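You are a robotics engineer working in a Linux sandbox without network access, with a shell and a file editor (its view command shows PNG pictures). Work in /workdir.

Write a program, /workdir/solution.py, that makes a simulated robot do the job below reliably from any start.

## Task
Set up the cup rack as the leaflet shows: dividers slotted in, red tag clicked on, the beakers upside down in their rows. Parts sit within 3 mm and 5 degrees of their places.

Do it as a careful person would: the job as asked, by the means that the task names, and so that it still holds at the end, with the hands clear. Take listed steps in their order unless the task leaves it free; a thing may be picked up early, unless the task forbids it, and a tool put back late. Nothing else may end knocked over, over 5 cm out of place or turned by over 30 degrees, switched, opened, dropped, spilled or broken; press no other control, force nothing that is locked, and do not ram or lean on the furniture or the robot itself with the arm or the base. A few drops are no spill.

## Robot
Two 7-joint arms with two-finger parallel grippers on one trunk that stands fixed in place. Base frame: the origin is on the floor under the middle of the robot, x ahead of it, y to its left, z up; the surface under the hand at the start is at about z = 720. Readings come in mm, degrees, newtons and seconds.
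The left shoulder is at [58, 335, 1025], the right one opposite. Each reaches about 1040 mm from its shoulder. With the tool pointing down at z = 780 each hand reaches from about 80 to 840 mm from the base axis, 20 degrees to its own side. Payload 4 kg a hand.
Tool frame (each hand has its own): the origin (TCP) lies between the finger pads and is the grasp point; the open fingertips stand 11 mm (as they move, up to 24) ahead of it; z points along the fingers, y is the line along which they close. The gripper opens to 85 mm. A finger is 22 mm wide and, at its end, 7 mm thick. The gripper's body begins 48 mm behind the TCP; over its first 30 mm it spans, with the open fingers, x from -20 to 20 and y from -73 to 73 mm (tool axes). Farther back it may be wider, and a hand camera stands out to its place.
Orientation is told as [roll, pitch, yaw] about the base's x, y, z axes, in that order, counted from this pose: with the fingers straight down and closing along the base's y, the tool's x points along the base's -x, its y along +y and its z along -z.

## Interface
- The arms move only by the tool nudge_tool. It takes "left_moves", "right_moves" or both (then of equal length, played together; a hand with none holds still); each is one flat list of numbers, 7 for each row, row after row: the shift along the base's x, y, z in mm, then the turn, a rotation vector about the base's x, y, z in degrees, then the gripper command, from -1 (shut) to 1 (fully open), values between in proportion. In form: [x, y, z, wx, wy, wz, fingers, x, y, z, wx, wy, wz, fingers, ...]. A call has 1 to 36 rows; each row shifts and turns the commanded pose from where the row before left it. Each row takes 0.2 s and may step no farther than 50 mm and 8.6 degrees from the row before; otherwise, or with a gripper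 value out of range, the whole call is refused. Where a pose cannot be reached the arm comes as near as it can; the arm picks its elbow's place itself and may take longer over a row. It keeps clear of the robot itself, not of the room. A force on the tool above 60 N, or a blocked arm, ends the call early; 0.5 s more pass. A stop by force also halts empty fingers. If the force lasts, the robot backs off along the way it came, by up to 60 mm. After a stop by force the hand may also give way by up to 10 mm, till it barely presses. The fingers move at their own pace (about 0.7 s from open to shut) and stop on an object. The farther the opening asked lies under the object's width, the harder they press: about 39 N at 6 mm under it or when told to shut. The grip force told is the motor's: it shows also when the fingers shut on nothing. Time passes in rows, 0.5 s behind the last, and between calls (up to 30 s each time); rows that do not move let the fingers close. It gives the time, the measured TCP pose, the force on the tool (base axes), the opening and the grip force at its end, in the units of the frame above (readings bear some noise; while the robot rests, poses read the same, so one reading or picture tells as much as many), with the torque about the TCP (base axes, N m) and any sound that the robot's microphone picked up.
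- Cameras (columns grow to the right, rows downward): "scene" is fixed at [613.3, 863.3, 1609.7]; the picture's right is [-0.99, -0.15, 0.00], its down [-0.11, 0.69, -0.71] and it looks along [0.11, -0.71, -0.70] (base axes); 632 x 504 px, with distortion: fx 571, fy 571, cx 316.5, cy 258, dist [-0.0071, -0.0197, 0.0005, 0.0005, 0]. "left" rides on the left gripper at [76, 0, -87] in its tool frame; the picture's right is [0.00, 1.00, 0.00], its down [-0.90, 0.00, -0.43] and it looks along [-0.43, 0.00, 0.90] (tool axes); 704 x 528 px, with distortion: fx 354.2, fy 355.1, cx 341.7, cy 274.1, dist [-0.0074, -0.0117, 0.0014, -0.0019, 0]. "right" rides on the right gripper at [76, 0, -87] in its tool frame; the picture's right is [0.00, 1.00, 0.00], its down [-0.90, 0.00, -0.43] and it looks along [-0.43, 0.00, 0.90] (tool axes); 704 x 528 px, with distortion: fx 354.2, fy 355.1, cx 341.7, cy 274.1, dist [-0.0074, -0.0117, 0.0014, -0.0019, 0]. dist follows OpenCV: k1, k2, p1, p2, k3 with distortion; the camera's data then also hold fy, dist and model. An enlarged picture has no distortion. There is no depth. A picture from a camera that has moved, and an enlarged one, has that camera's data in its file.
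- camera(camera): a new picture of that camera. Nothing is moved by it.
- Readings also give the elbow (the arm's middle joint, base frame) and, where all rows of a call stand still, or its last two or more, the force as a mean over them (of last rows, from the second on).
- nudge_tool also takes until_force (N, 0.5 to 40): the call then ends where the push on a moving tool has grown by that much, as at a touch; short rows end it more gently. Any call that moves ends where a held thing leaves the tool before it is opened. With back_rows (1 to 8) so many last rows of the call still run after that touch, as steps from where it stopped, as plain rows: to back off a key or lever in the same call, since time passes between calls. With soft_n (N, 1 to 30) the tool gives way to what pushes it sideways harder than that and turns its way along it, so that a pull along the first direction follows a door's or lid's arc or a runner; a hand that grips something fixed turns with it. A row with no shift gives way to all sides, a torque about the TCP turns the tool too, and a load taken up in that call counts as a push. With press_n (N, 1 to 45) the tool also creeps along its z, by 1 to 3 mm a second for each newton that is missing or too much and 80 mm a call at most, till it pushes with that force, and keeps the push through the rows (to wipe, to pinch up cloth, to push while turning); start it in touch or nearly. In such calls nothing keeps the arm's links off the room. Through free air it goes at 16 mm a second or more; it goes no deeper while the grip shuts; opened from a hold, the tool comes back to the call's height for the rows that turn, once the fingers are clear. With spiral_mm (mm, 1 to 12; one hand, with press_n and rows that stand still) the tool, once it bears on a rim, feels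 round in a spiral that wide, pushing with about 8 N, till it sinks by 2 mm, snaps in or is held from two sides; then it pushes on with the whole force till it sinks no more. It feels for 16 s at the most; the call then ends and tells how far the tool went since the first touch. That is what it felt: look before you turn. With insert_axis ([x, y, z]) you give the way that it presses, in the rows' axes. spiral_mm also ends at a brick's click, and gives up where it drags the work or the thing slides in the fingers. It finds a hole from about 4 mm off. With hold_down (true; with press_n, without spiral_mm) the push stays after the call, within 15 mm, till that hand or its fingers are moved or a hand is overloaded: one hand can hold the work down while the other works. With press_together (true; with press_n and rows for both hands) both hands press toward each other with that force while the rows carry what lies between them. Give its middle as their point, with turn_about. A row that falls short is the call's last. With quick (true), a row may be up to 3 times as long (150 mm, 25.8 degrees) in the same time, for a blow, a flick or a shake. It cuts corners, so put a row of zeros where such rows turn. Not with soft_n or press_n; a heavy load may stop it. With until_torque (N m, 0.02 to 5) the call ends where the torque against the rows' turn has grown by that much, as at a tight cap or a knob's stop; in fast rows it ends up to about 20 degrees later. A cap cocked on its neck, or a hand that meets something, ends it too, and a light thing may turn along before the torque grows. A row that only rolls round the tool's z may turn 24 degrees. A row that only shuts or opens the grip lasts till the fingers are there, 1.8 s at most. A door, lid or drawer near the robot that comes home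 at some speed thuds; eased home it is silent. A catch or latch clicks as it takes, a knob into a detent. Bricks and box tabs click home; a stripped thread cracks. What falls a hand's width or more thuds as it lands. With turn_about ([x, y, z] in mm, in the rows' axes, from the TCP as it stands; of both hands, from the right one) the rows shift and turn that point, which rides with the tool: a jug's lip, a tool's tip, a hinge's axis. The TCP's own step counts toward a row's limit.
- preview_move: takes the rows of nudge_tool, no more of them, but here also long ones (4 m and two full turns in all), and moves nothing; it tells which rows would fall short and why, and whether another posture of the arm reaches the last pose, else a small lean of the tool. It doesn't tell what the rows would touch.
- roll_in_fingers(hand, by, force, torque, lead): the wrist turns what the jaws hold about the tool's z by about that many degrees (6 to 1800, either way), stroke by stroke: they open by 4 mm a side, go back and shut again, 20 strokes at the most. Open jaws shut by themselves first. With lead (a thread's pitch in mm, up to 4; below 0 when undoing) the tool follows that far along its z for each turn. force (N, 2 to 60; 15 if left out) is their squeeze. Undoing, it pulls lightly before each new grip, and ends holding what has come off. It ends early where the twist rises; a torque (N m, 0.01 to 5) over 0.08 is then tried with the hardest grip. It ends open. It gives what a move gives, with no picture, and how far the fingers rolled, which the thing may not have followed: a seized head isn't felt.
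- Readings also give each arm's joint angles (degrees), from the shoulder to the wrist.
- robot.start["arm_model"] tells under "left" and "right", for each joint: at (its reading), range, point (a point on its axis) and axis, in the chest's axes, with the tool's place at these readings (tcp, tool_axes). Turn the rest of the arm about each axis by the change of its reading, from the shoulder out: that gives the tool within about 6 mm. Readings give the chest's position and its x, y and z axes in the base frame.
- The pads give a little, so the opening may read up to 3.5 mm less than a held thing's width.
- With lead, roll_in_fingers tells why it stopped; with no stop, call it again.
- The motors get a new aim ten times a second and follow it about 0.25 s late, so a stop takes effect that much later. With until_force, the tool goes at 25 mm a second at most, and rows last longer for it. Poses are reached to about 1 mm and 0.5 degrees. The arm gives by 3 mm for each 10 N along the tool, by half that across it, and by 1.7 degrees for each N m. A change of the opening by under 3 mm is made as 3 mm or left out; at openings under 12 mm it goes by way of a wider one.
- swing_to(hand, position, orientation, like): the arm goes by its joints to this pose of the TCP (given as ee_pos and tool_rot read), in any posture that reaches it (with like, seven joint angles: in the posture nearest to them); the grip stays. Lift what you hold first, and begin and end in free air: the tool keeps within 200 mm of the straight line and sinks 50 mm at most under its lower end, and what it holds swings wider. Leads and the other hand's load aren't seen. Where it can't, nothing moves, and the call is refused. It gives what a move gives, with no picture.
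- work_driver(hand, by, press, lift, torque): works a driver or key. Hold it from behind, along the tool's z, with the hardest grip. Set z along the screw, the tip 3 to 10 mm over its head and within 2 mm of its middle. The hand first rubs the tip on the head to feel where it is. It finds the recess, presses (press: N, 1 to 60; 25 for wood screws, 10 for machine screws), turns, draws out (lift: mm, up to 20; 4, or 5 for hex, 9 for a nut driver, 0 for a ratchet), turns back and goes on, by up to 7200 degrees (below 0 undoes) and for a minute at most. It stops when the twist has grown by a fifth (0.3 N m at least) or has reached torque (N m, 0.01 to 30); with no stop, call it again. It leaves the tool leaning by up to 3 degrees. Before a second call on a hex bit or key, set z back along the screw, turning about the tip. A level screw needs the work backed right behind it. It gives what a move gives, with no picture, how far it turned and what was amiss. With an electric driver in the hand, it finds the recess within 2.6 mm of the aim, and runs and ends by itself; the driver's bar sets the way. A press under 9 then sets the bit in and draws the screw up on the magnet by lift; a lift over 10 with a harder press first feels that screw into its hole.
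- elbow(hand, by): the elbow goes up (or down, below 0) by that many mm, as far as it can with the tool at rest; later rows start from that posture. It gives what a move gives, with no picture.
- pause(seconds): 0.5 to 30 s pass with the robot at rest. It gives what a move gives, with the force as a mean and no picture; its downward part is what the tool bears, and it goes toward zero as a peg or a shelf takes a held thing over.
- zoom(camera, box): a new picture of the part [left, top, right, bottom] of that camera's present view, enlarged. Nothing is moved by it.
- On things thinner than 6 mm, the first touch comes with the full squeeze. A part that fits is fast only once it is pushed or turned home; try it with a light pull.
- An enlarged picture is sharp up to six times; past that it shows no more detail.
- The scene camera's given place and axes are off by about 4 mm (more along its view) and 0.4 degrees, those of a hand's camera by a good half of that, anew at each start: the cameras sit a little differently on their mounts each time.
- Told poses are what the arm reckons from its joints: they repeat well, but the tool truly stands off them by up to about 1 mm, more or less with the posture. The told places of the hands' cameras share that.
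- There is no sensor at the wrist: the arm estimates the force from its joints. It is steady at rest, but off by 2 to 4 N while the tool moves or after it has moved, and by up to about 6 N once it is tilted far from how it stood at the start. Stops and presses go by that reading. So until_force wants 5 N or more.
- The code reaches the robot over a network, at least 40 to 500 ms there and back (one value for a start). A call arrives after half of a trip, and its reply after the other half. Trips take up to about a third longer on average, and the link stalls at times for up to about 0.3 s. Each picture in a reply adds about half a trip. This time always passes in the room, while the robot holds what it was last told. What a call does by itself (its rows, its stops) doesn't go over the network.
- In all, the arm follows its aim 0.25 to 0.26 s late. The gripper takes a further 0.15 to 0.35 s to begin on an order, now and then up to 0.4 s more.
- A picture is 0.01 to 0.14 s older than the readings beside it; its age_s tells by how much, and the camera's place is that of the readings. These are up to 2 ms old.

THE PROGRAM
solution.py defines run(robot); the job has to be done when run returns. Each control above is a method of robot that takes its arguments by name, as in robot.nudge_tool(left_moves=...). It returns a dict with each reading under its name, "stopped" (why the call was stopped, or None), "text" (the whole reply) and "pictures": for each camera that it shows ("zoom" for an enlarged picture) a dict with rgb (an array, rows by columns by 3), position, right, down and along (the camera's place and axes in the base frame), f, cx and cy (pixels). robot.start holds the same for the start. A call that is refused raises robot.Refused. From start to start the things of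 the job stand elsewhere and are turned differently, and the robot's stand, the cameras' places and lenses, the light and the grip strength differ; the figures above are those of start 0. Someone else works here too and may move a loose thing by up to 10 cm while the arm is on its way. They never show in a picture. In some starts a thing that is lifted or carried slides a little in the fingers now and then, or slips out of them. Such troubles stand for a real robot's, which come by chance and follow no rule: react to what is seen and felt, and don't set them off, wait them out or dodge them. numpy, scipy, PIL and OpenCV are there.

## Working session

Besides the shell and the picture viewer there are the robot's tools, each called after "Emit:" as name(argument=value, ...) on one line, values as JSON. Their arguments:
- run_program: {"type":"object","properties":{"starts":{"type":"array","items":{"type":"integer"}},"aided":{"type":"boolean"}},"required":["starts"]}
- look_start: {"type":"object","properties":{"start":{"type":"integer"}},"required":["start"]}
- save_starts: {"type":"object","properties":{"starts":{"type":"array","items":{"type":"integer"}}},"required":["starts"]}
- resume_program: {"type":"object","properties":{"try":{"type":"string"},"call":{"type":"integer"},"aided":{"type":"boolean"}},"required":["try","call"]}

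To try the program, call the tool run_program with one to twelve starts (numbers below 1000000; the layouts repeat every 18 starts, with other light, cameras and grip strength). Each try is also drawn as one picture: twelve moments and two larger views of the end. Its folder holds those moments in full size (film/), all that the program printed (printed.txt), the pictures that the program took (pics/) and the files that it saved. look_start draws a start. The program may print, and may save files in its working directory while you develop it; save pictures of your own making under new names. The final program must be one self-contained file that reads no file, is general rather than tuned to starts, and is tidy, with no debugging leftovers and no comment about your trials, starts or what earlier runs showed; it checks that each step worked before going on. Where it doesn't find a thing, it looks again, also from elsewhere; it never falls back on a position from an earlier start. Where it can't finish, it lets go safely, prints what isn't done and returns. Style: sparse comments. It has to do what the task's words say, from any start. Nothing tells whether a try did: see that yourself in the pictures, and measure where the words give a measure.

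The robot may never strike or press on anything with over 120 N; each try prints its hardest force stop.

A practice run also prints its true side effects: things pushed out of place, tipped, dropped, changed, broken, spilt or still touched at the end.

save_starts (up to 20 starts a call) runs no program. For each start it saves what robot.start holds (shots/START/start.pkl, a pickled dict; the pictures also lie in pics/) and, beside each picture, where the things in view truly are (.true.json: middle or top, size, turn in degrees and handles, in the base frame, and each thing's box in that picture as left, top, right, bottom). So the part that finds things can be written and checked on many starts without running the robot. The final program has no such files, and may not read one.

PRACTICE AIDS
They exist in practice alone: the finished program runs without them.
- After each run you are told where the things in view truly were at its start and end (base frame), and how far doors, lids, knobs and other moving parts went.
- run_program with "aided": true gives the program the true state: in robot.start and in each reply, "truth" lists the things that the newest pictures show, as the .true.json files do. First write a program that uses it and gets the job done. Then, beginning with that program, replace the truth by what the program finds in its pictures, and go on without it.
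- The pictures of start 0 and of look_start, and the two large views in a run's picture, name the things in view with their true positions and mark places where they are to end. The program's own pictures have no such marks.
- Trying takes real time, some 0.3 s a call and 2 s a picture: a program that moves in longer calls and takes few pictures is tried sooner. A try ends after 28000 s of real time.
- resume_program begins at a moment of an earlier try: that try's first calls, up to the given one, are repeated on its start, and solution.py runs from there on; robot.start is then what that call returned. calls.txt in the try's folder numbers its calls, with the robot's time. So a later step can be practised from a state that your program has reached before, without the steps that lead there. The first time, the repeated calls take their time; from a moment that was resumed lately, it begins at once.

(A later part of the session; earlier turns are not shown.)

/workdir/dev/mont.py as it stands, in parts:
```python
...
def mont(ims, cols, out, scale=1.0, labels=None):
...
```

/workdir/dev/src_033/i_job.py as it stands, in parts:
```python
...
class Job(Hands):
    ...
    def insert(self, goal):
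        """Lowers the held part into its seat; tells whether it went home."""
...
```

```bash
cd /workdir && cat dev/x_dbg.py; cat dev/lib.py; cat dev/mont.py
```

```text
import pickle as _pk, copy as _cp
def _plain(o):
    if isinstance(o, (list, tuple)): return type(o)(map(_plain, o))
    if isinstance(o, dict): return {k: _plain(v) for k, v in o.items()}
    if isinstance(o, ConvexHull): return {'__hull': o.points}
    if type(o).__name__ in ('Part', 'Seat', 'Solid', 'World', 'Arm', 'View', 'Job'):
        return {'__c': type(o).__name__, 'd': {k: _plain(v) for k, v in o.__dict__.items() if k not in ('robot', 'rgb', 'layers')}}
    return o
def _rich(o):
    if isinstance(o, (list, tuple)): return type(o)(map(_rich, o))
    if isinstance(o, dict):
        if '__hull' in o: return ConvexHull(o['__hull'])
        if '__c' in o:
            x = object.__new__(globals()[o['__c']]); x.__dict__.update(_rich(o['d'])); return x
        return {k: _rich(v) for k, v in o.items()}
    return o
def checkpoint(job, name='state'):
    d = _plain(job); load = d['d']['load']
    d['d']['load'] = load and dict(arm=job.arms.index(load.arm), part=_plain(load.part), hold=load.hold.__dict__, origin=load.origin, path=load.path)
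    d['d']['troubled'] = name != 'state'
    _pk.dump(d, open(f'{name}_{job.calls:03d}.pkl', 'wb')); log(f'CHECKPOINT {job.calls}')
_fit, _fits = fit, [0]
def fit(sight, pose, freedom, reaches, level=False, slack=0.0):
    out, share = _fit(sight, pose, freedom, reaches, level, slack)
    if _fits[0]: return out, share
    for view, edges in sight(out):
        if getattr(view, 'n', None) is None or not len(edges.points): continue
        if not hasattr(view, 'im'): view.im = np.ascontiguousarray(view.rgb[..., ::-1]).astype(np.uint8)
        for u, v in view.project(apply(out, edges.points)):
            cv2.circle(view.im, (int(u * 16), int(v * 16)), 9, (0, 255, 255) if edges.layer != 'log' else (0, 0, 255), -1, cv2.LINE_AA, 4)
        cv2.imwrite(f'fit_{view.n:03d}.jpg', view.im, [cv2.IMWRITE_JPEG_QUALITY, 92])
    return out, share
_afar = fit_from_afar
def fit_from_afar(fit_from, pose, spread, enough):
    _fits[0] += 1
    out = _afar(fit_from, pose, spread, enough)
    _fits[0] -= 1
    fit_from(out[0])
    return out
def begin(robot):
    if globals().get('STATE'):
        import base64
        job = _rich(_pk.loads(base64.b64decode(STATE))); job.robot = robot
        for a in job.arms:
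            a.read(robot.start); a.__dict__.setdefault('calibrated', bool(a.camera_error.any()))
            if apart(a.aim, a.pose)[0] > 8: a.aim, a.opening = a.pose, a.width
        if job.load:
            l = job.load; job.load = Load(job.arms[l['arm']], l['part'], Hold(**l['hold']), l['origin'], l['path'])
        if getattr(job, 'troubled', False): globals()['RECOVER'] = True
        job.calls = 0; job.__dict__.setdefault('last', {k: v[-1] for k, v in job.hints.items() if v}); job.__dict__.setdefault('stands', [p.place for p in job.world.loose if not p.stray])
        return job
    return Job(robot)
_refit = Job.refit_rack
def refit_rack(self, view, screens=()):
    _fits[0] += 1
    pose = _refit(self, view, screens)
    _fits[0] -= 1
    if pose is not None: fit_rack(view, pose, [p.solid() for p in self.world.loose + self.world.seated()] + list(screens), reaches=(1,))
    return pose
Job.refit_rack = refit_rack

def audit(job):
    """true errors, in aided runs"""
    w = job.world
    if "truth" not in job.robot.start or globals().get("UNTIL"): return
    view = job.look_down(w.rack[:3, 3] + 60 * Z)
    arm = min(job.arms, key=lambda a: np.linalg.norm(apply(a.pose, CAMERA) - view.eye))
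    rack = job.refit_rack(view)
    truth = {}
    for x in (-70, 70):
        pts = apply(w.rack, grid((x - 50, x + 50), (-90, 90), [80]))
        px = view.project(pts)
        r = job.call("zoom", camera=arm.side, box=[int(v) for v in np.r_[np.maximum(px.min(0), 0), np.minimum(px.max(0), view.size - 1)]])
        t = r.get("truth") or []
        for k in (t.get("things", []) if isinstance(t, dict) else t): truth[tuple(k["centre"])] = k
    div = [np.array(c) for c, k in truth.items() if "divider" in k["name"]]
    if len(div) == 5:
        true = frame((*np.mean(div, 0)[:2], TABLE), heading(w.rack[:3, 0]) * Z)
        out = []
        for s in w.seats[6:]:
            p, share = fit_part([view], Part(s.kind, rack @ s.pose), SEATED[s.kind], (6, 4, 2))
            mine = local(rack @ s.pose, p[:3, 3])[:2]
            c = min((local(true @ s.pose, c) for c, k in truth.items() if "beaker" in k["name"]), key=np.linalg.norm)
            out.append(f"{np.linalg.norm(c):.1f}")
            log("audit", s.name, "true", c, "mine", mine)
        log("TRUE", " ".join(out))

import glob,json,pickle,sys,os,time
for f in sorted(glob.glob('/workdir/dev/src/*.py')): exec(compile(open(f).read(),f,'exec'))
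sys.path.insert(0,'/workdir/dev')
from mont import mont
from base import load
def yaw(P): return round(float(heading(P[:3,0])),2)
def draw(view,items,im=None,s=1):
    if im is None:
        im=np.ascontiguousarray(view.rgb[...,::-1]).astype(np.uint8)
        if s!=1: im=cv2.resize(im,None,fx=s,fy=s,interpolation=cv2.INTER_CUBIC)
    for pts,c in items:
        for u,v in (view.project(pts)+0.5)*s-0.5:
            if abs(u)<5000 and abs(v)<5000: cv2.circle(im,(int(u*16),int(v*16)),10,c,-1,cv2.LINE_AA,4)
    return im
def part_pts(view,p):
    e=ring_edges(p.kind) if p.kind in ROWS else outline(view,p.kind,p.pose)
    return apply(p.pose,e.points)
def offline(path, joints=None):
    d=pickle.load(open(path,'rb'))
    class R:
        start=d['start']
        class Refused(Exception): pass
    b=(globals().get('Job') or Survey)(R)
    w=b.world
    w.rack,w.tray=d['rack'],d['tray']; w.loose=[Part(k,p) for k,p in d['loose']]; w.room=ConvexHull(d['room'])
    for a,q in zip(b.arms,joints or d['joints']): setq(a,q)
    return b
def setq(a,q):
    a.joints=np.array(q,float); a.pose=a.aim=a.chain(a.joints[None])[0][0]
def why(b,ways):
    for arm in b.arms:
        own=[w for w in ways if w.arm is arm and in_reach(arm,w.poses)]
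        if not own: continue
        tried,tr,reached=led(arm,own)
        o=b.other(arm)
        c,near,beads=track_costs(b.world,arm,tr,o.beads(o.joints))
        for k,w in enumerate(tried):
            print(arm.side,w.poses[0][:3,3].round(),k%2,'reach',reached[k],'cost %.1f'%c[k],'near %.0f'%near[k],'slack %.0f'%arm.slack(tr[k]).min(),'room %.0f'%(-b.world.outside(beads[k])+15-BEAD_RADII).min(),'trunk %.0f'%(TRUNK[0].distance(beads[k])-BEAD_RADII).min(),'step %.0f'%abs(np.diff(tr[k],axis=0)).max(),tr[k,-1].round())
exec(open('/workdir/dev/x_dbg.py').read().split('def checkpoint')[0])
def state(run,i=-1):
    return _rich(pickle.load(open(sorted(glob.glob(f'/workdir/runs/{run}/state_*.pkl'))[i],'rb')))
def desc(w):
    e=lambda p: Rotation.from_matrix(p[:3,:3]@np.diag([1.,-1,-1])).as_euler('ZYX',degrees=True)[:2].round()
    return w and f"{w.arm.side[0]} c{w.cost:.1f} {e(w.poses[1])}->{e(w.poses[-1])} at {w.poses[-1][:3,3].round()}{' SWING' if w.posture is not None else ''}"
log=print
import re
def joints_at(job,run,call):
    for l in open(f'/workdir/runs/{run}/log.txt'):
        if l.startswith('  #') and 'q [' in l:
            if int(l[3:].split()[0])>call: break
            setq(job.arms['right' in l[:30]],[float(x) for x in re.search(r'q \[(.*?)\]',l).group(1).split()])
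def views_of(run, job=None):
    """views by call number"""
    calls=[l.split() for l in open(f'/workdir/runs/{run}/calls.txt')]
    calls=[(int(c[0]),c[3]) for c in calls if len(c)>3 and c[3] in('zoom','camera')]
    pics=[p for p in sorted(glob.glob(f'/workdir/runs/{run}/pics/*.png')) if not os.path.basename(p).startswith('000')]
    calls=calls[-len(pics):]
    return {n:p for (n,_),p in zip(calls,pics)}
def try_study(job,kind,place,views,out=None):
    it=iter(views); job.close_look=lambda *a: next(it,None)
    p=job.study(kind,np.array(place,float)); print('  =>',p and (p.kind,show(p.pose),p.stray))
    if out and p:
        fs=[]
        for i,v in enumerate(views):
            cv2.imwrite(f'/tmp/s{i}.png',draw(v,[(apply(p.pose,outline(v,p.kind,p.pose).points),(0,255,255))])); fs.append(f'/tmp/s{i}.png')
        os.system(f'python3 /workdir/dev/mont.py {out} {min(len(fs),3)} 0.8 '+' '.join(fs))
    return p
def ckpt(run,name): return _rich(pickle.load(open(f'/workdir/runs/{run}/{name}.pkl','rb')))
def true_view(job,path):
    """a saved picture with the camera error and jaws of the arm that took it"""
    pic=load(path); v=View(pic); log_=open(os.path.dirname(path)+'/../calls.txt').read()
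    best=None
    for arm in job.arms:
        lens=frame(arm.lens.eye); lens[:3,:3]=arm.lens.axes
        cam=frame(v.eye); cam[:3,:3]=v.axes
        tool=cam@inverse(lens)
        if best is None or SIDE_OF.get(path)==arm.side: best=(arm,tool)
    arm,tool=best
    return View(pic,tool[:3,:3]@arm.camera_error,jaw_solids(tool,85) if 'zoom' not in path else [])
SIDE_OF={}
def run_views(run,job,ns):
    V=views_of(run); side={}; last='left'
    for l in open(f'/workdir/runs/{run}/log.txt'):
        if l.startswith('  #'): side[int(l[3:].split()[0])+1]=l.split()[3]
    for n in ns: SIDE_OF[V[n]]=side.get(n,'left')
    return [true_view(job,V[n]) for n in ns]
import sys, cv2, numpy as np
def mont(ims, cols, out, scale=1.0, labels=None):
    ims=[cv2.imread(i) if isinstance(i,str) else i for i in ims]
    ims=[cv2.resize(i,None,fx=scale,fy=scale,interpolation=cv2.INTER_AREA if scale<1 else cv2.INTER_CUBIC) if scale!=1 else i.copy() for i in ims]
    h=max(i.shape[0] for i in ims); w=max(i.shape[1] for i in ims)
    rows=(len(ims)+cols-1)//cols
    M=np.zeros((rows*h,cols*w,3),np.uint8)
    for k,i in enumerate(ims):
        if labels is not None: cv2.putText(i,str(labels[k]),(5,20),0,0.7,(0,0,255),2)
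        M[k//cols*h:k//cols*h+i.shape[0],k%cols*w:k%cols*w+i.shape[1]]=i
    cv2.imwrite(out,M)
if __name__=='__main__':
    mont(sys.argv[4:],int(sys.argv[2]),sys.argv[1],float(sys.argv[3]),[a.split('/')[-1][:-4] for a in sys.argv[4:]])
```

```bash
cd /workdir && cat > dev/seq.py <<'EOF'
import sys,glob,os
sys.path.insert(0,'/workdir/dev')
from mont import mont
def pics(run):
    calls=[l.split() for l in open(f'/workdir/runs/{run}/calls.txt')]
    calls=[(int(c[0]),float(c[1])) for c in calls if len(c)>3 and c[3] in('zoom','camera')]
    ps=[p for p in sorted(glob.glob(f'/workdir/runs/{run}/pics/*.png')) if not os.path.basename(p).startswith('000')]
    print(len(calls),len(ps))
    return [(n,t,p) for (n,t),p in zip(calls[-len(ps):],ps)]
if __name__=='__main__':
    run,t0,t1=sys.argv[1],float(sys.argv[2]),float(sys.argv[3])
    cols=int(sys.argv[4]) if len(sys.argv)>4 else 4
    sc=float(sys.argv[5]) if len(sys.argv)>5 else 0.5
    sel=[x for x in pics(run) if t0<=x[1]<=t1]
    print([(n,t,os.path.basename(p)) for n,t,p in sel])
    mont([p for _,_,p in sel],cols,'/tmp/m.png',sc,[f'{n} {t:.0f}s {os.path.basename(p)[4:5]}' for n,t,p in sel])
EOF
python3 dev/seq.py 035_start305 440 640 5 0.45; cat runs/035_start305/printed.txt | head -5
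```

```text
170 170
[(218, 446.8, '256_right.png'), (220, 451.4, '258_right.png'), (226, 463.3, '265_right.png'), (231, 475.1, '270_right.png'), (232, 477.2, '271_zoom.png'), (235, 486.3, '275_right.png'), (236, 488.4, '276_zoom.png'), (245, 501.6, '285_right.png'), (248, 512.4, '289_right.png'), (254, 523.7, '295_right.png'), (262, 535.8, '303_right.png'), (264, 541.1, '306_right.png'), (270, 550.8, '312_right.png'), (277, 562.0, '319_right.png'), (279, 566.8, '321_right.png'), (281, 570.1, '324_right.png'), (283, 574.3, '326_right.png'), (285, 580.1, '328_zoom.png'), (287, 585.0, '330_zoom.png'), (289, 595.5, '332_zoom.png'), (291, 605.7, '335_zoom.png'), (293, 610.1, '337_zoom.png'), (295, 622.0, '339_zoom.png')]
back long divider: the left hand did not arrive (stopped in row 5 (left hand): the held thing left the tool; the commanded pose is now the measured one)
green beaker 3: it is not where it was taken to be
green beaker 3: it had to be freed first
green beaker 3: it had to be freed first
green beaker 3: it had to be freed first
```

View /tmp/m.png

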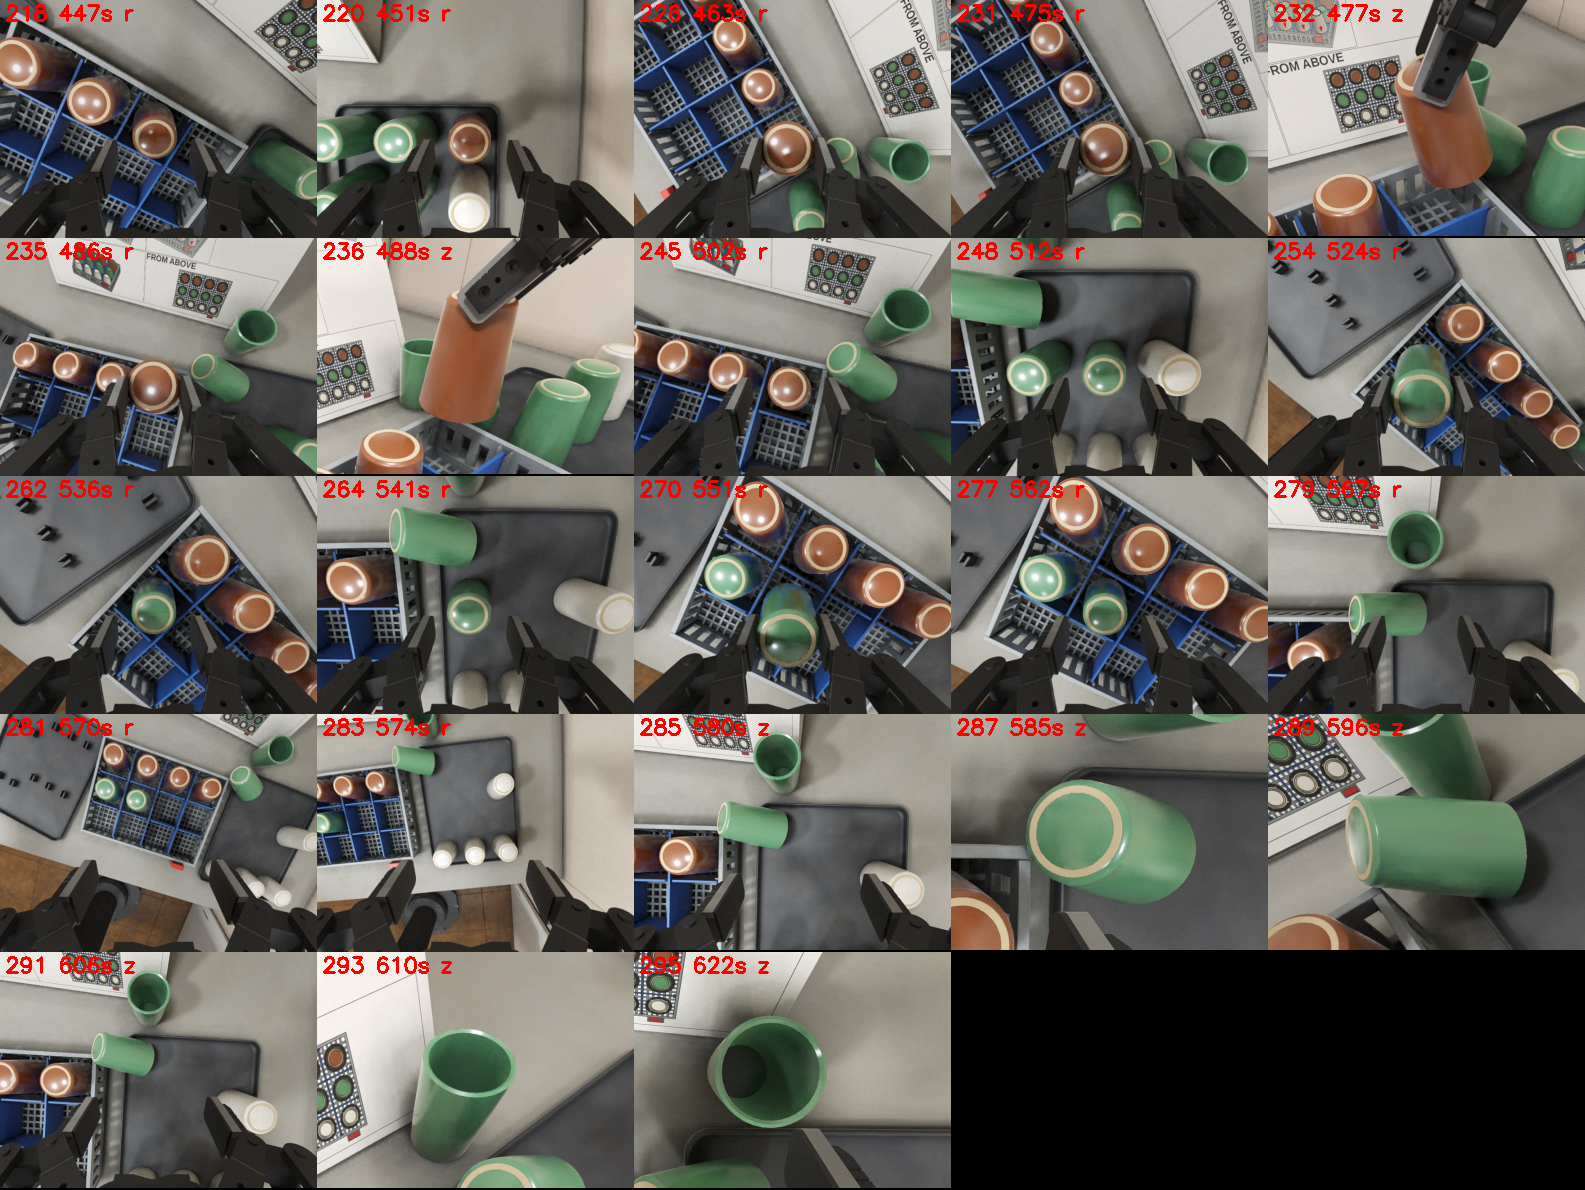

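```bash
cd /workdir && cp solution.py dev/solution_final_035.py && cp -r dev/src dev/src_035 && cat > solution.py <<'EOF'
def run(robot):
    s=robot.start
    print(s.get("text","")[:900])
    for cam in ("right","scene"):
        r=robot.camera(camera=cam)
        t=r.get("truth") or []
        for k in (t.get("things", []) if isinstance(t, dict) else t):
            if "beaker" in k["name"]: print(cam,k["centre"],k.get("size"))
EOF
sed -n 218,228p runs/035_start305/calls.txt
```

```text
218 446.8 s camera
219 451.1 s nudge_tool
220 451.4 s camera
221 452.6 s nudge_tool
222 454.5 s nudge_tool
223 456.0 s nudge_tool
224 458.2 s nudge_tool
225 463.1 s nudge_tool
226 463.3 s camera
227 467.1 s nudge_tool
228 468.8 s nudge_tool
```

Emit:
resume_program(try="035_start305", call=224, aided=true)

```text
start 305: the program ran to its end; ended at 459 s after 2 calls; force stops 0; side effects: rack brown3 is still touched; picture: runs/036_start305/film.png
truly, at the start (base frame, mm): cup rack middle [717.0, -116.0, 747.0], turned -90.0 degrees; long divider middle [744.0, 254.0, 747.0], turned 168.0 degrees; long divider middle [736.0, 217.0, 747.0], turned 168.0 degrees; short divider middle [763.0, 171.0, 747.0], turned 168.0 degrees; short divider middle [755.0, 131.0, 747.0], turned 168.0 degrees; short divider middle [746.0, 92.0, 747.0], turned 168.0 degrees; espresso beaker middle [617.0, -406.0, 763.0], turned 0.0 degrees; espresso beaker middle [617.0, -332.0, 763.0], turned 0.0 degrees; espresso beaker middle [763.0, -480.0, 763.0], turned 0.0 degrees; espresso beaker middle [617.0, -480.0, 763.0], turned 0.0 degrees; espresso beaker middle [836.0, -406.0, 763.0], turned 0.0 degrees; espresso beaker middle [836.0, -332.0, 763.0], turned 0.0 degrees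; espresso beaker middle [763.0, -406.0, 763.0], turned 0.0 degrees; espresso beaker middle [763.0, -332.0, 763.0], turned 0.0 degrees; espresso beaker middle [690.0, -406.0, 763.0], turned 0.0 degrees; espresso beaker middle [690.0, -332.0, 763.0], turned 0.0 degrees
truly, at the end (base frame, mm): cup rack middle [718.0, -116.0, 747.0], turned -90.0 degrees; long divider middle [692.0, -117.0, 749.0], turned 90.0 degrees; long divider middle [761.0, -116.0, 749.0], turned 90.0 degrees; short divider middle [726.0, -48.0, 749.0], turned -180.0 degrees; short divider middle [727.0, -117.0, 749.0], turned -180.0 degrees; short divider middle [726.0, -186.0, 749.0], turned -180.0 degrees; espresso beaker middle [618.0, -406.0, 763.0], turned 0.0 degrees; espresso beaker middle [618.0, -332.0, 763.0], turned 0.0 degrees; espresso beaker middle [764.0, -480.0, 763.0], turned 0.0 degrees; espresso beaker middle [618.0, -480.0, 763.0], turned 0.0 degrees; espresso beaker middle [837.0, -406.0, 763.0], turned 0.0 degrees; espresso beaker middle [837.0, -332.0, 763.0], turned 0.0 degrees; espresso beaker middle [764.0, -406.0, 763.0], turned 0.0 degrees; espresso beaker middle [764.0, -332.0, 763.0], turned 0.0 degrees; espresso beaker middle [796.0, -12.0, 765.0], turned 30.0 degrees; espresso beaker middle [796.0, -150.0, 765.0], turned 30.0 degrees
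clock: 458.2
left_ee_pos: [513.1, 333.5, 978.9]
left_tool_rot: [0.2, 10.2, 179.7]
left_ft_force: [-1.6, 0.6, 0.4]
left_torque: [-0.16, -0.28, -0.1]
left_gripper_width: 85.1
left_grip_force: 0.1
left_joint angles: [18.1, 17.0, 24.7, 101.5, -10.2, 53.2, 10.8]
left_elbow: [181.1, 297.0, 1425.9]
right_ee_pos: [829.5, -481.1, 813.1]
right_tool_rot: [0.0, 21.8, 179.7]
right_ft_force: [-0.8, -2.0, 3.5]
right_torque: [0.16, 0.03, -0.15]
right_gripper_width: 43.5
right_grip_force: 27.8
right_joint angles: [-11.9, 63.7, 3.2, 47.0, -10.0, 48.4, 17.8]
right_elbow: [427.9, -412.9, 1210.9]
right joints allow a turn about the tool's z of: [210.0, -180.0]
chest position: [-0.1, -0.1, 1024.9]
chest axes: [[1.0, 0.0, 0.0001], [0.0, 1.0, 0.0], [-0.0001, 0.0, 1.0]]
right [618.0, -406.0, 763.0] [56.0, 56.0, 74.0]
right [618.0, -332.0, 763.0] [56.0, 56.0, 74.0]
right [764.0, -480.0, 763.0] [56.0, 56.0, 74.0]
right [618.0, -480.0, 763.0] [56.0, 56.0, 74.0]
right [837.0, -406.0, 763.0] [56.0, 56.0, 74.0]
right [837.0, -332.0, 763.0] [56.0, 56.0, 74.0]
right [764.0, -406.0, 763.0] [56.0, 56.0, 74.0]
right [764.0, -332.0, 763.0] [56.0, 56.0, 74.0]
right [796.0, -12.0, 765.0] [56.0, 56.0, 74.0]
right [796.0, -150.0, 765.0] [56.0, 56.0, 74.0]
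scene [618.0, -406.0, 763.0] [56.0, 56.0, 74.0]
scene [618.0, -332.0, 763.0] [56.0, 56.0, 74.0]
scene [764.0, -480.0, 763.0] [56.0, 56.0, 74.0]
scene [618.0, -480.0, 763.0] [56.0, 56.0, 74.0]
scene [837.0, -406.0, 763.0] [56.0, 56.0, 74.0]
scene [837.0, -332.0, 763.0] [56.0, 56.0, 74.0]
scene [764.0, -406.0, 763.0] [56.0, 56.0, 74.0]
scene [764.0, -332.0, 763.0] [56.0, 56.0, 74.0]
scene [796.0, -12.0, 765.0] [56.0, 56.0, 74.0]
scene [796.0, -150.0, 765.0] [56.0, 56.0, 74.0]
```

Emit:
resume_program(try="035_start305", call=225, aided=true)

```text
start 305: the program ran to its end; ended at 464 s after 2 calls; force stops 0; side effects: rack brown3 is still touched; picture: runs/037_start305/film.png
truly, at the start (base frame, mm): cup rack middle [717.0, -116.0, 747.0], turned -90.0 degrees; long divider middle [744.0, 254.0, 747.0], turned 168.0 degrees; long divider middle [736.0, 217.0, 747.0], turned 168.0 degrees; short divider middle [763.0, 171.0, 747.0], turned 168.0 degrees; short divider middle [755.0, 131.0, 747.0], turned 168.0 degrees; short divider middle [746.0, 92.0, 747.0], turned 168.0 degrees; espresso beaker middle [617.0, -406.0, 763.0], turned 0.0 degrees; espresso beaker middle [617.0, -332.0, 763.0], turned 0.0 degrees; espresso beaker middle [763.0, -480.0, 763.0], turned 0.0 degrees; espresso beaker middle [617.0, -480.0, 763.0], turned 0.0 degrees; espresso beaker middle [836.0, -406.0, 763.0], turned 0.0 degrees; espresso beaker middle [836.0, -332.0, 763.0], turned 0.0 degrees; espresso beaker middle [763.0, -406.0, 763.0], turned 0.0 degrees; espresso beaker middle [763.0, -332.0, 763.0], turned 0.0 degrees; espresso beaker middle [690.0, -406.0, 763.0], turned 0.0 degrees; espresso beaker middle [690.0, -332.0, 763.0], turned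 0.0 degrees
truly, at the end (base frame, mm): cup rack middle [718.0, -116.0, 747.0], turned -90.0 degrees; long divider middle [692.0, -117.0, 749.0], turned 90.0 degrees; long divider middle [761.0, -116.0, 749.0], turned 90.0 degrees; short divider middle [726.0, -48.0, 749.0], turned -180.0 degrees; short divider middle [727.0, -117.0, 749.0], turned -180.0 degrees; short divider middle [726.0, -186.0, 749.0], turned -180.0 degrees; espresso beaker middle [618.0, -406.0, 763.0], turned 0.0 degrees; espresso beaker middle [618.0, -332.0, 763.0], turned 0.0 degrees; espresso beaker middle [764.0, -480.0, 763.0], turned 0.0 degrees; espresso beaker middle [618.0, -480.0, 763.0], turned 0.0 degrees; espresso beaker middle [915.0, -328.0, 757.0], turned -118.0 degrees; espresso beaker middle [837.0, -294.0, 771.0], turned -12.0 degrees; espresso beaker middle [764.0, -406.0, 763.0], turned 0.0 degrees; espresso beaker middle [764.0, -332.0, 763.0], turned 0.0 degrees; espresso beaker middle [796.0, -12.0, 765.0], turned 30.0 degrees; espresso beaker middle [796.0, -150.0, 765.0], turned 30.0 degrees
clock: 463.1
left_ee_pos: [513.3, 333.4, 978.9]
left_tool_rot: [0.2, 10.2, 179.7]
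left_ft_force: [-1.6, 0.5, 1.6]
left_torque: [-0.17, -0.21, -0.11]
left_gripper_width: 85.1
left_grip_force: 0.1
left_joint angles: [18.1, 17.0, 24.7, 101.5, -10.2, 53.2, 10.8]
left_elbow: [181.1, 297.0, 1425.9]
right_ee_pos: [791.4, -226.8, 885.4]
right_tool_rot: [0.1, 22.1, -120.0]
right_ft_force: [-1.6, -1.8, -1.3]
right_torque: [0.19, -0.28, -0.17]
right_gripper_width: 41.6
right_grip_force: 16.8
right_joint angles: [-4.9, 61.1, -16.7, 41.1, -4.4, 66.8, 59.5]
right_elbow: [425.9, -366.9, 1228.9]
right joints allow a turn about the tool's z of: [250.0, -130.0]
chest position: [-0.0, -0.1, 1024.9]
chest axes: [[1.0, 0.0, 0.0], [0.0, 1.0, 0.0], [0.0, 0.0, 1.0]]
right [618.0, -406.0, 763.0] [56.0, 56.0, 74.0]
right [618.0, -332.0, 763.0] [56.0, 56.0, 74.0]
right [764.0, -480.0, 763.0] [56.0, 56.0, 74.0]
right [618.0, -480.0, 763.0] [56.0, 56.0, 74.0]
right [915.0, -328.0, 757.0] [56.0, 56.0, 74.0]
right [837.0, -294.0, 771.0] [56.0, 56.0, 74.0]
right [764.0, -406.0, 763.0] [56.0, 56.0, 74.0]
right [764.0, -332.0, 763.0] [56.0, 56.0, 74.0]
right [796.0, -12.0, 765.0] [56.0, 56.0, 74.0]
right [796.0, -150.0, 765.0] [56.0, 56.0, 74.0]
scene [618.0, -406.0, 763.0] [56.0, 56.0, 74.0]
scene [618.0, -332.0, 763.0] [56.0, 56.0, 74.0]
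scene [764.0, -480.0, 763.0] [56.0, 56.0, 74.0]
scene [618.0, -480.0, 763.0] [56.0, 56.0, 74.0]
scene [915.0, -328.0, 757.0] [56.0, 56.0, 74.0]
scene [837.0, -294.0, 771.0] [56.0, 56.0, 74.0]
scene [764.0, -406.0, 763.0] [56.0, 56.0, 74.0]
scene [764.0, -332.0, 763.0] [56.0, 56.0, 74.0]
scene [796.0, -12.0, 765.0] [56.0, 56.0, 74.0]
scene [796.0, -150.0, 765.0] [56.0, 56.0, 74.0]
```

```bash
cd /workdir && python3 - <<'EOF'
import sys; sys.path.insert(0,'dev')
from seq import pics
import os
print([(n,int(t),os.path.basename(p)[4]) for n,t,p in pics('035_start300') if 1900<t<3500])
EOF
python3 dev/seq.py 035_start300 2080 2480 6 0.38 >/dev/null
```

```text
502 502
[(606, 1913, '_'), (608, 1944, 'z'), (610, 1949, '_'), (612, 1953, '_'), (614, 1959, '_'), (616, 1963, '_'), (618, 1968, '_'), (620, 1972, '_'), (622, 1976, '_'), (624, 1987, '_'), (626, 2012, '_'), (627, 2040, '_'), (629, 2044, '_'), (631, 2049, '_'), (633, 2060, '_'), (635, 2065, '_'), (637, 2069, 'z'), (640, 2079, '_'), (642, 2084, '_'), (644, 2088, '_'), (646, 2102, '_'), (648, 2127, '_'), (650, 2158, '_'), (652, 2163, '_'), (654, 2175, '_'), (658, 2186, '_'), (660, 2191, 'z'), (662, 2196, '_'), (664, 2203, '_'), (666, 2208, '_'), (670, 2218, '_'), (672, 2221, '_'), (674, 2226, '_'), (676, 2238, '_'), (678, 2264, '_'), (682, 2301, '_'), (686, 2317, '_'), (688, 2322, '_'), (690, 2334, '_'), (692, 2358, '_'), (694, 2389, '_'), (696, 2395, '_'), (698, 2400, '_'), (700, 2411, '_'), (702, 2436, '_'), (704, 2467, 'l'), (706, 2472, '_'), (708, 2483, '_'), (710, 2506, 'l'), (713, 2540, 'l'), (719, 2551, 'z'), (727, 2562, 'z'), (729, 2566, 'z'), (735, 2573, 'l'), (742, 2581, 'l'), (744, 2588, 'r'), (750, 2598, 'r'), (759, 2610, 'z'), (761, 2615, 'r'), (767, 2626, 'z'), (775, 2638, 'l'), (777, 2641, 'l'), (779, 2645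, 'z'), (781, 2652, 'l'), (783, 2657, 'z'), (785, 2668, 'z'), (787, 2691, 'z'), (789, 2720, 'z'), (791, 2725, 'l'), (793, 2735, 'z'), (795, 2753, 'z'), (797, 2781, 'l'), (799, 2784, 'l'), (801, 2789, 'z'), (803, 2794, 'l'), (805, 2799, 'z'), (807, 2809, 'l'), (809, 2829, 'z'), (811, 2837, 'r'), (813, 2842, 'r'), (815, 2851, 'r'), (818, 2873, 'r'), (820, 2898, 'r'), (822, 2903, 'r'), (824, 2907, 'r'), (826, 2918, 'r'), (828, 2925, 'r'), (830, 2928, 'r'), (832, 2932, 'r'), (834, 2937, 'r'), (836, 2948, 'r'), (838, 2969, 'r'), (840, 3001, 'r'), (842, 3005, 'z'), (844, 3010, 'z'), (846, 3015, 'r'), (848, 3025, 'r'), (850, 3046, 'r'), (852, 3075, 'r'), (854, 3079, 'r'), (856, 3091, 'r'), (858, 3115, 'r'), (860, 3123, 'r'), (862, 3128, 'r'), (864, 3139, 'r'), (866, 3166, 'r'), (868, 3199, 'r'), (870, 3202, 'r'), (872, 3207, 'r'), (874, 3211, 'r'), (876, 3222, 'r'), (878, 3246, 'r'), (880, 3276, 'r'), (882, 3280, 'r'), (884, 3292, 'r'), (886, 3315, 'r'), (888, 3321, 'r'), (890, 3325, 'l'), (892, 3329, 'r'), (894, 3341, 'z'), (896, 3364, 'z'), (898, 3397, 'z'), (900, 3402, 'z'), (902, 3407, 'r'), (904, 3412, 'l'), (906, 3423, 'r'), (908, 3444, 'z'), (910, 3477, 'z'), (912, 3481, 'l'), (914, 3492, 'z')]
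```

View /tmp/m.png

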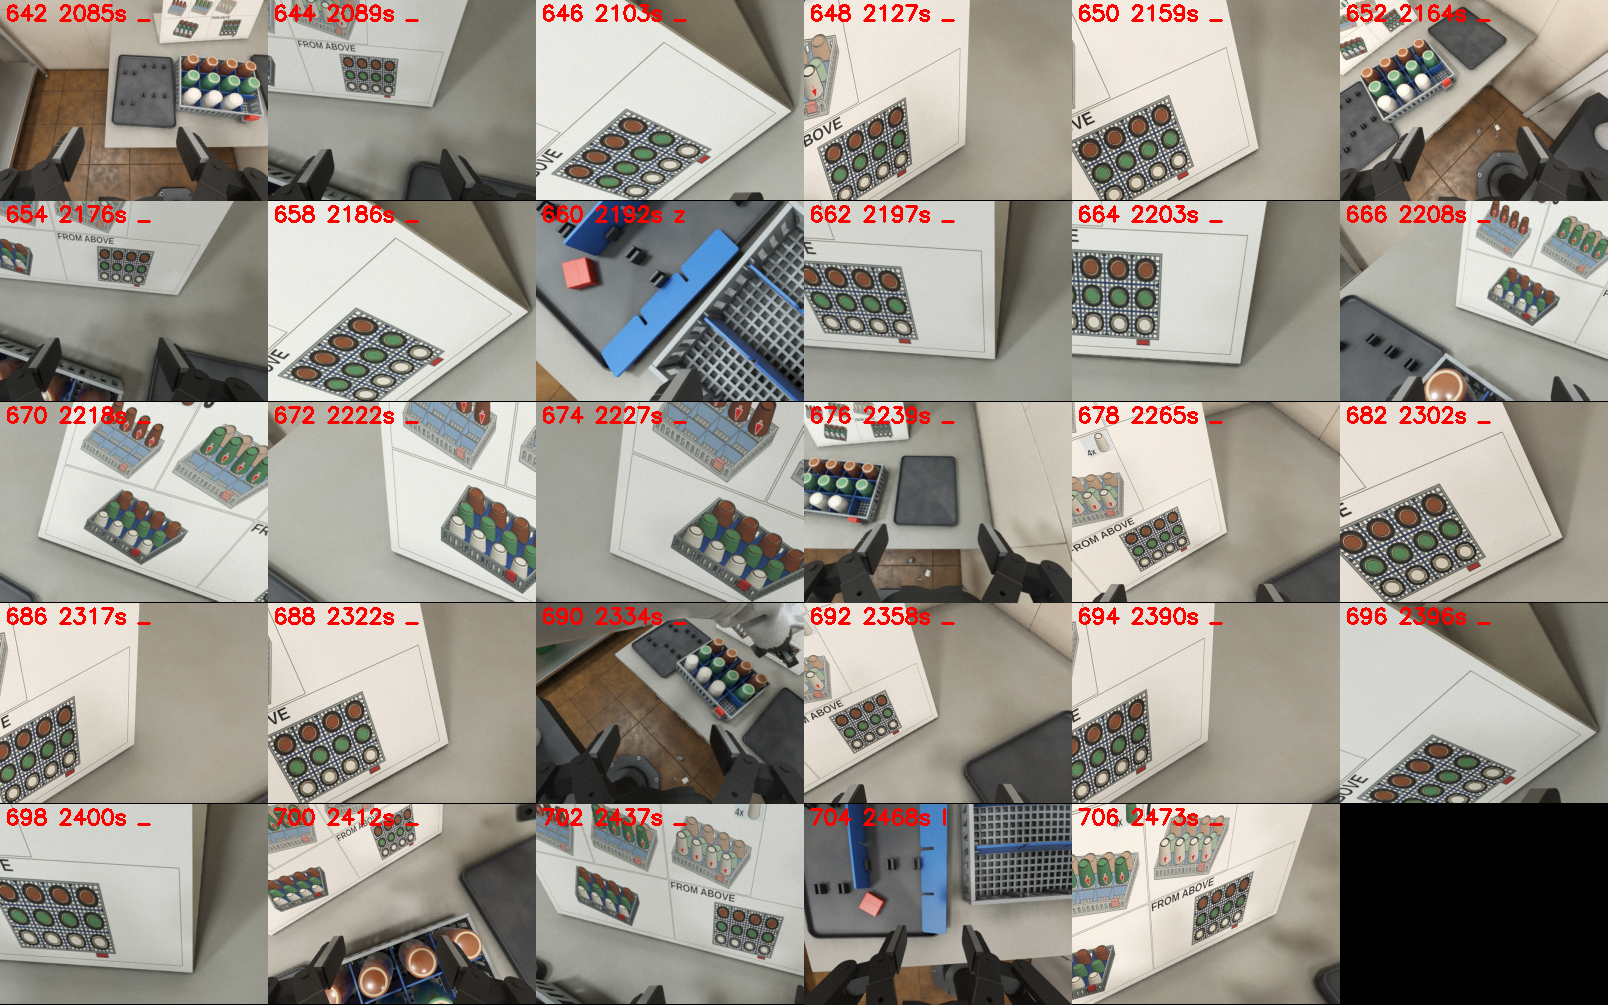

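```bash
cd /workdir && sed -i "s#sorted(glob.glob(f'/workdir/runs/{run}/pics/\*.png'))#sorted(glob.glob(f'/workdir/runs/{run}/pics/*.png'),key=lambda p:int(os.path.basename(p).split('_')[0]))#; s#os.path.basename(p)\[4:5\]#os.path.basename(p).split(\"_\")[1][0]#" dev/seq.py && python3 - <<'EOF'
import sys; sys.path.insert(0,'dev')
from seq import pics
import os
print([(n,int(t),os.path.basename(p).split('_')[1][0]) for n,t,p in pics('035_start300') if 1300<t<2000])
EOF
python3 dev/seq.py 035_start300 1400 1800 7 0.33 >/dev/null
```

```text
502 502
[(504, 1301, 'z'), (506, 1306, 'l'), (508, 1311, 'z'), (510, 1316, 'z'), (512, 1329, 'z'), (514, 1356, 'z'), (515, 1385, 's'), (517, 1389, 'z'), (519, 1394, 'z'), (521, 1406, 'z'), (523, 1413, 'z'), (525, 1418, 'z'), (528, 1433, 'z'), (530, 1456, 'z'), (533, 1494, 'r'), (540, 1504, 'l'), (542, 1510, 'r'), (544, 1516, 'z'), (546, 1522, 'z'), (548, 1536, 'z'), (550, 1560, 'z'), (552, 1593, 'z'), (554, 1597, 'z'), (556, 1615, 'z'), (558, 1647, 'z'), (560, 1654, 'z'), (562, 1658, 'z'), (564, 1671, 'z'), (566, 1696, 'z'), (568, 1727, 'l'), (570, 1732, 'z'), (572, 1737, 'z'), (574, 1749, 'z'), (576, 1758, 'z'), (578, 1763, 'z'), (580, 1768, 'r'), (582, 1773, 'z'), (584, 1777, 'z'), (586, 1788, 'z'), (588, 1811, 'z'), (590, 1840, 'r'), (592, 1846, 'z'), (594, 1850, 'z'), (596, 1861, 'z'), (598, 1868, 'l'), (600, 1872, 'z'), (602, 1877, 'z'), (604, 1888, 'z'), (606, 1913, 'z'), (608, 1944, 'l'), (610, 1949, 'z'), (612, 1953, 'z'), (614, 1959, 'z'), (616, 1963, 'z'), (618, 1968, 'l'), (620, 1972, 'z'), (622, 1976, 'z'), (624, 1987, 'z')]
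```

View /tmp/m.png

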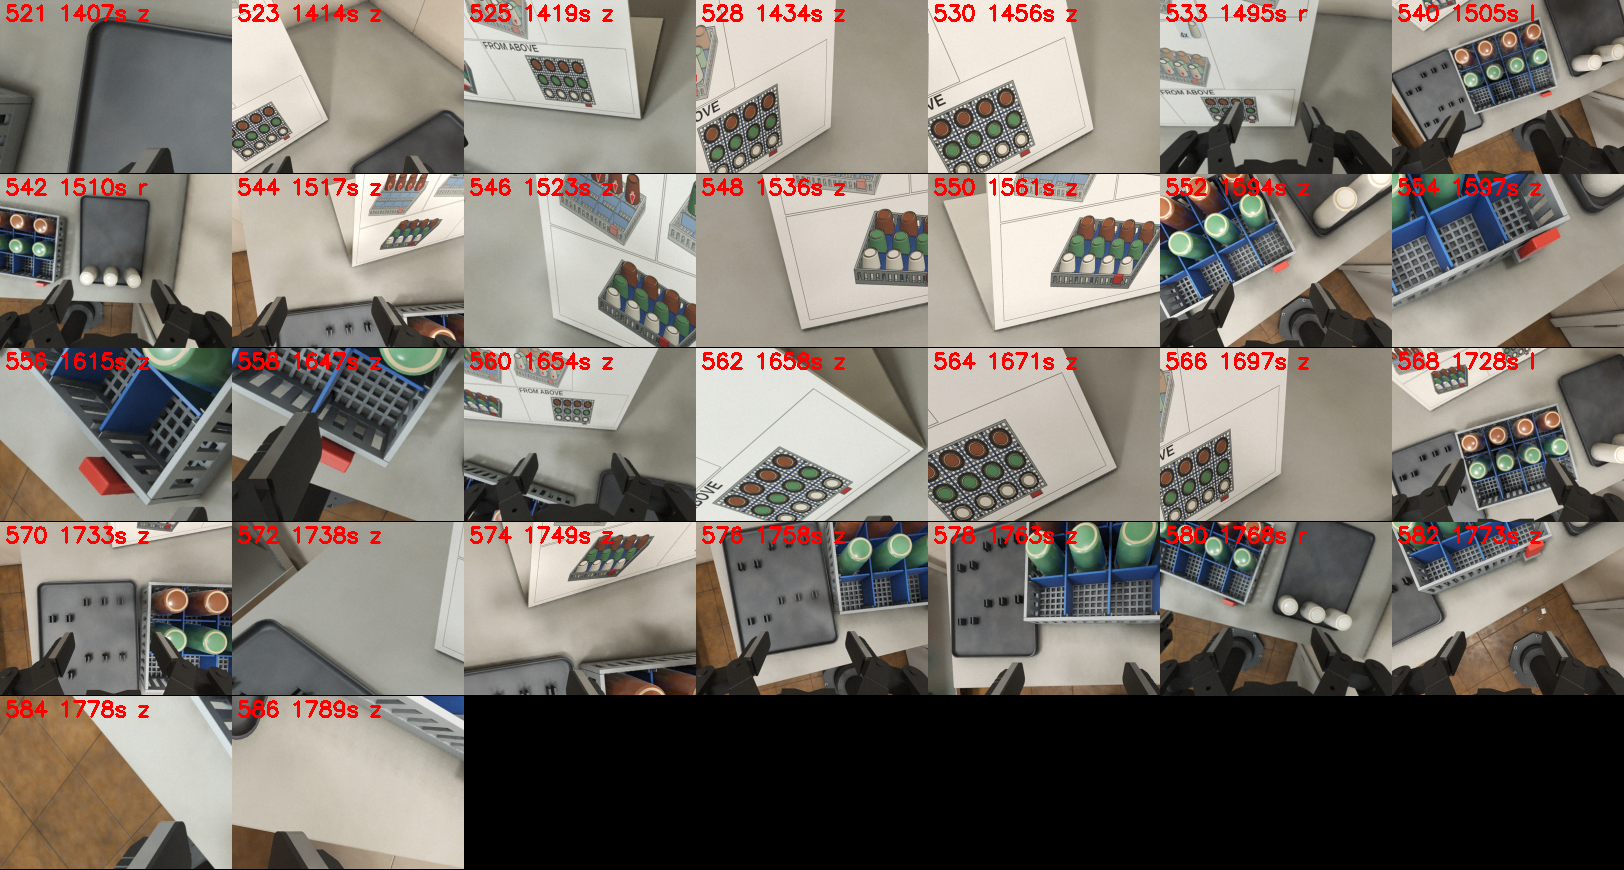

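```bash
cd /workdir && python3 dev/seq.py 035_start300 1020 1270 6 0.38
```

```text
502 502
[(458, 1028.1, '508_zoom.png'), (461, 1061.5, '512_zoom.png'), (465, 1099.0, '516_right.png'), (467, 1103.1, '518_left.png'), (469, 1107.6, '520_right.png'), (471, 1114.8, '522_zoom.png'), (473, 1119.6, '525_zoom.png'), (475, 1125.0, '527_left.png'), (478, 1131.7, '530_zoom.png'), (480, 1137.9, '532_zoom.png'), (482, 1149.9, '534_zoom.png'), (484, 1176.5, '536_zoom.png'), (486, 1207.6, '539_right.png'), (488, 1212.6, '541_zoom.png'), (490, 1217.6, '543_zoom.png'), (492, 1229.0, '545_zoom.png'), (494, 1252.9, '547_zoom.png')]
```

View /tmp/m.png

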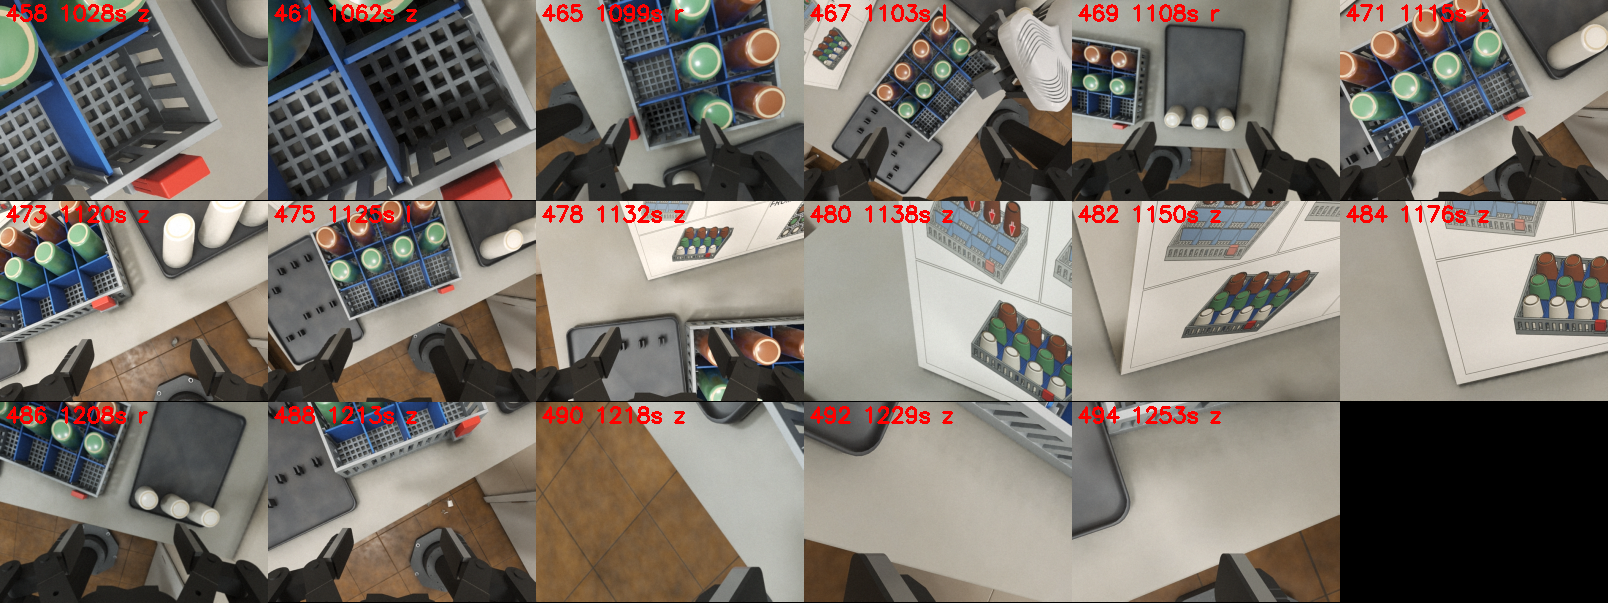

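```bash
cd /workdir && python3 dev/seq.py 035_start300 880 1025 5 0.45; sed -n 425,458p runs/035_start300/calls.txt | tr '\n' ';'
```

```text
502 502
[(393, 890.8, '441_right.png'), (401, 903.1, '449_right.png'), (403, 907.8, '451_right.png'), (409, 918.2, '457_right.png'), (418, 930.4, '466_right.png'), (420, 936.5, '469_right.png'), (430, 949.9, '479_right.png'), (432, 954.2, '481_right.png'), (434, 959.1, '483_right.png'), (444, 975.2, '493_right.png'), (446, 988.6, '496_right.png'), (448, 990.9, '498_right.png'), (450, 994.6, '500_left.png'), (452, 997.6, '502_right.png'), (454, 1005.2, '504_zoom.png'), (456, 1010.7, '506_zoom.png')]
425 943.9 s nudge_tool;426 945.2 s nudge_tool;427 946.5 s nudge_tool;428 947.4 s nudge_tool;429 949.8 s nudge_tool;430 949.9 s camera;431 954.1 s nudge_tool;432 954.2 s camera;433 958.9 s nudge_tool;434 959.1 s camera;435 960.9 s nudge_tool;436 963.5 s nudge_tool;437 964.8 s nudge_tool;438 966.2 s nudge_tool;439 970.0 s nudge_tool;440 971.3 s nudge_tool;441 972.6 s nudge_tool;442 973.5 s nudge_tool;443 975.0 s nudge_tool;444 975.2 s camera;445 988.4 s nudge_tool;446 988.6 s camera;447 990.8 s nudge_tool;448 990.9 s camera;449 994.5 s nudge_tool;450 994.6 s camera;451 997.5 s nudge_tool;452 997.6 s camera;453 1005.0 s nudge_tool;454 1005.2 s zoom;455 1010.5 s nudge_tool;456 1010.7 s zoom;457 1028.0 s nudge_tool;458 1028.1 s zoom;
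```

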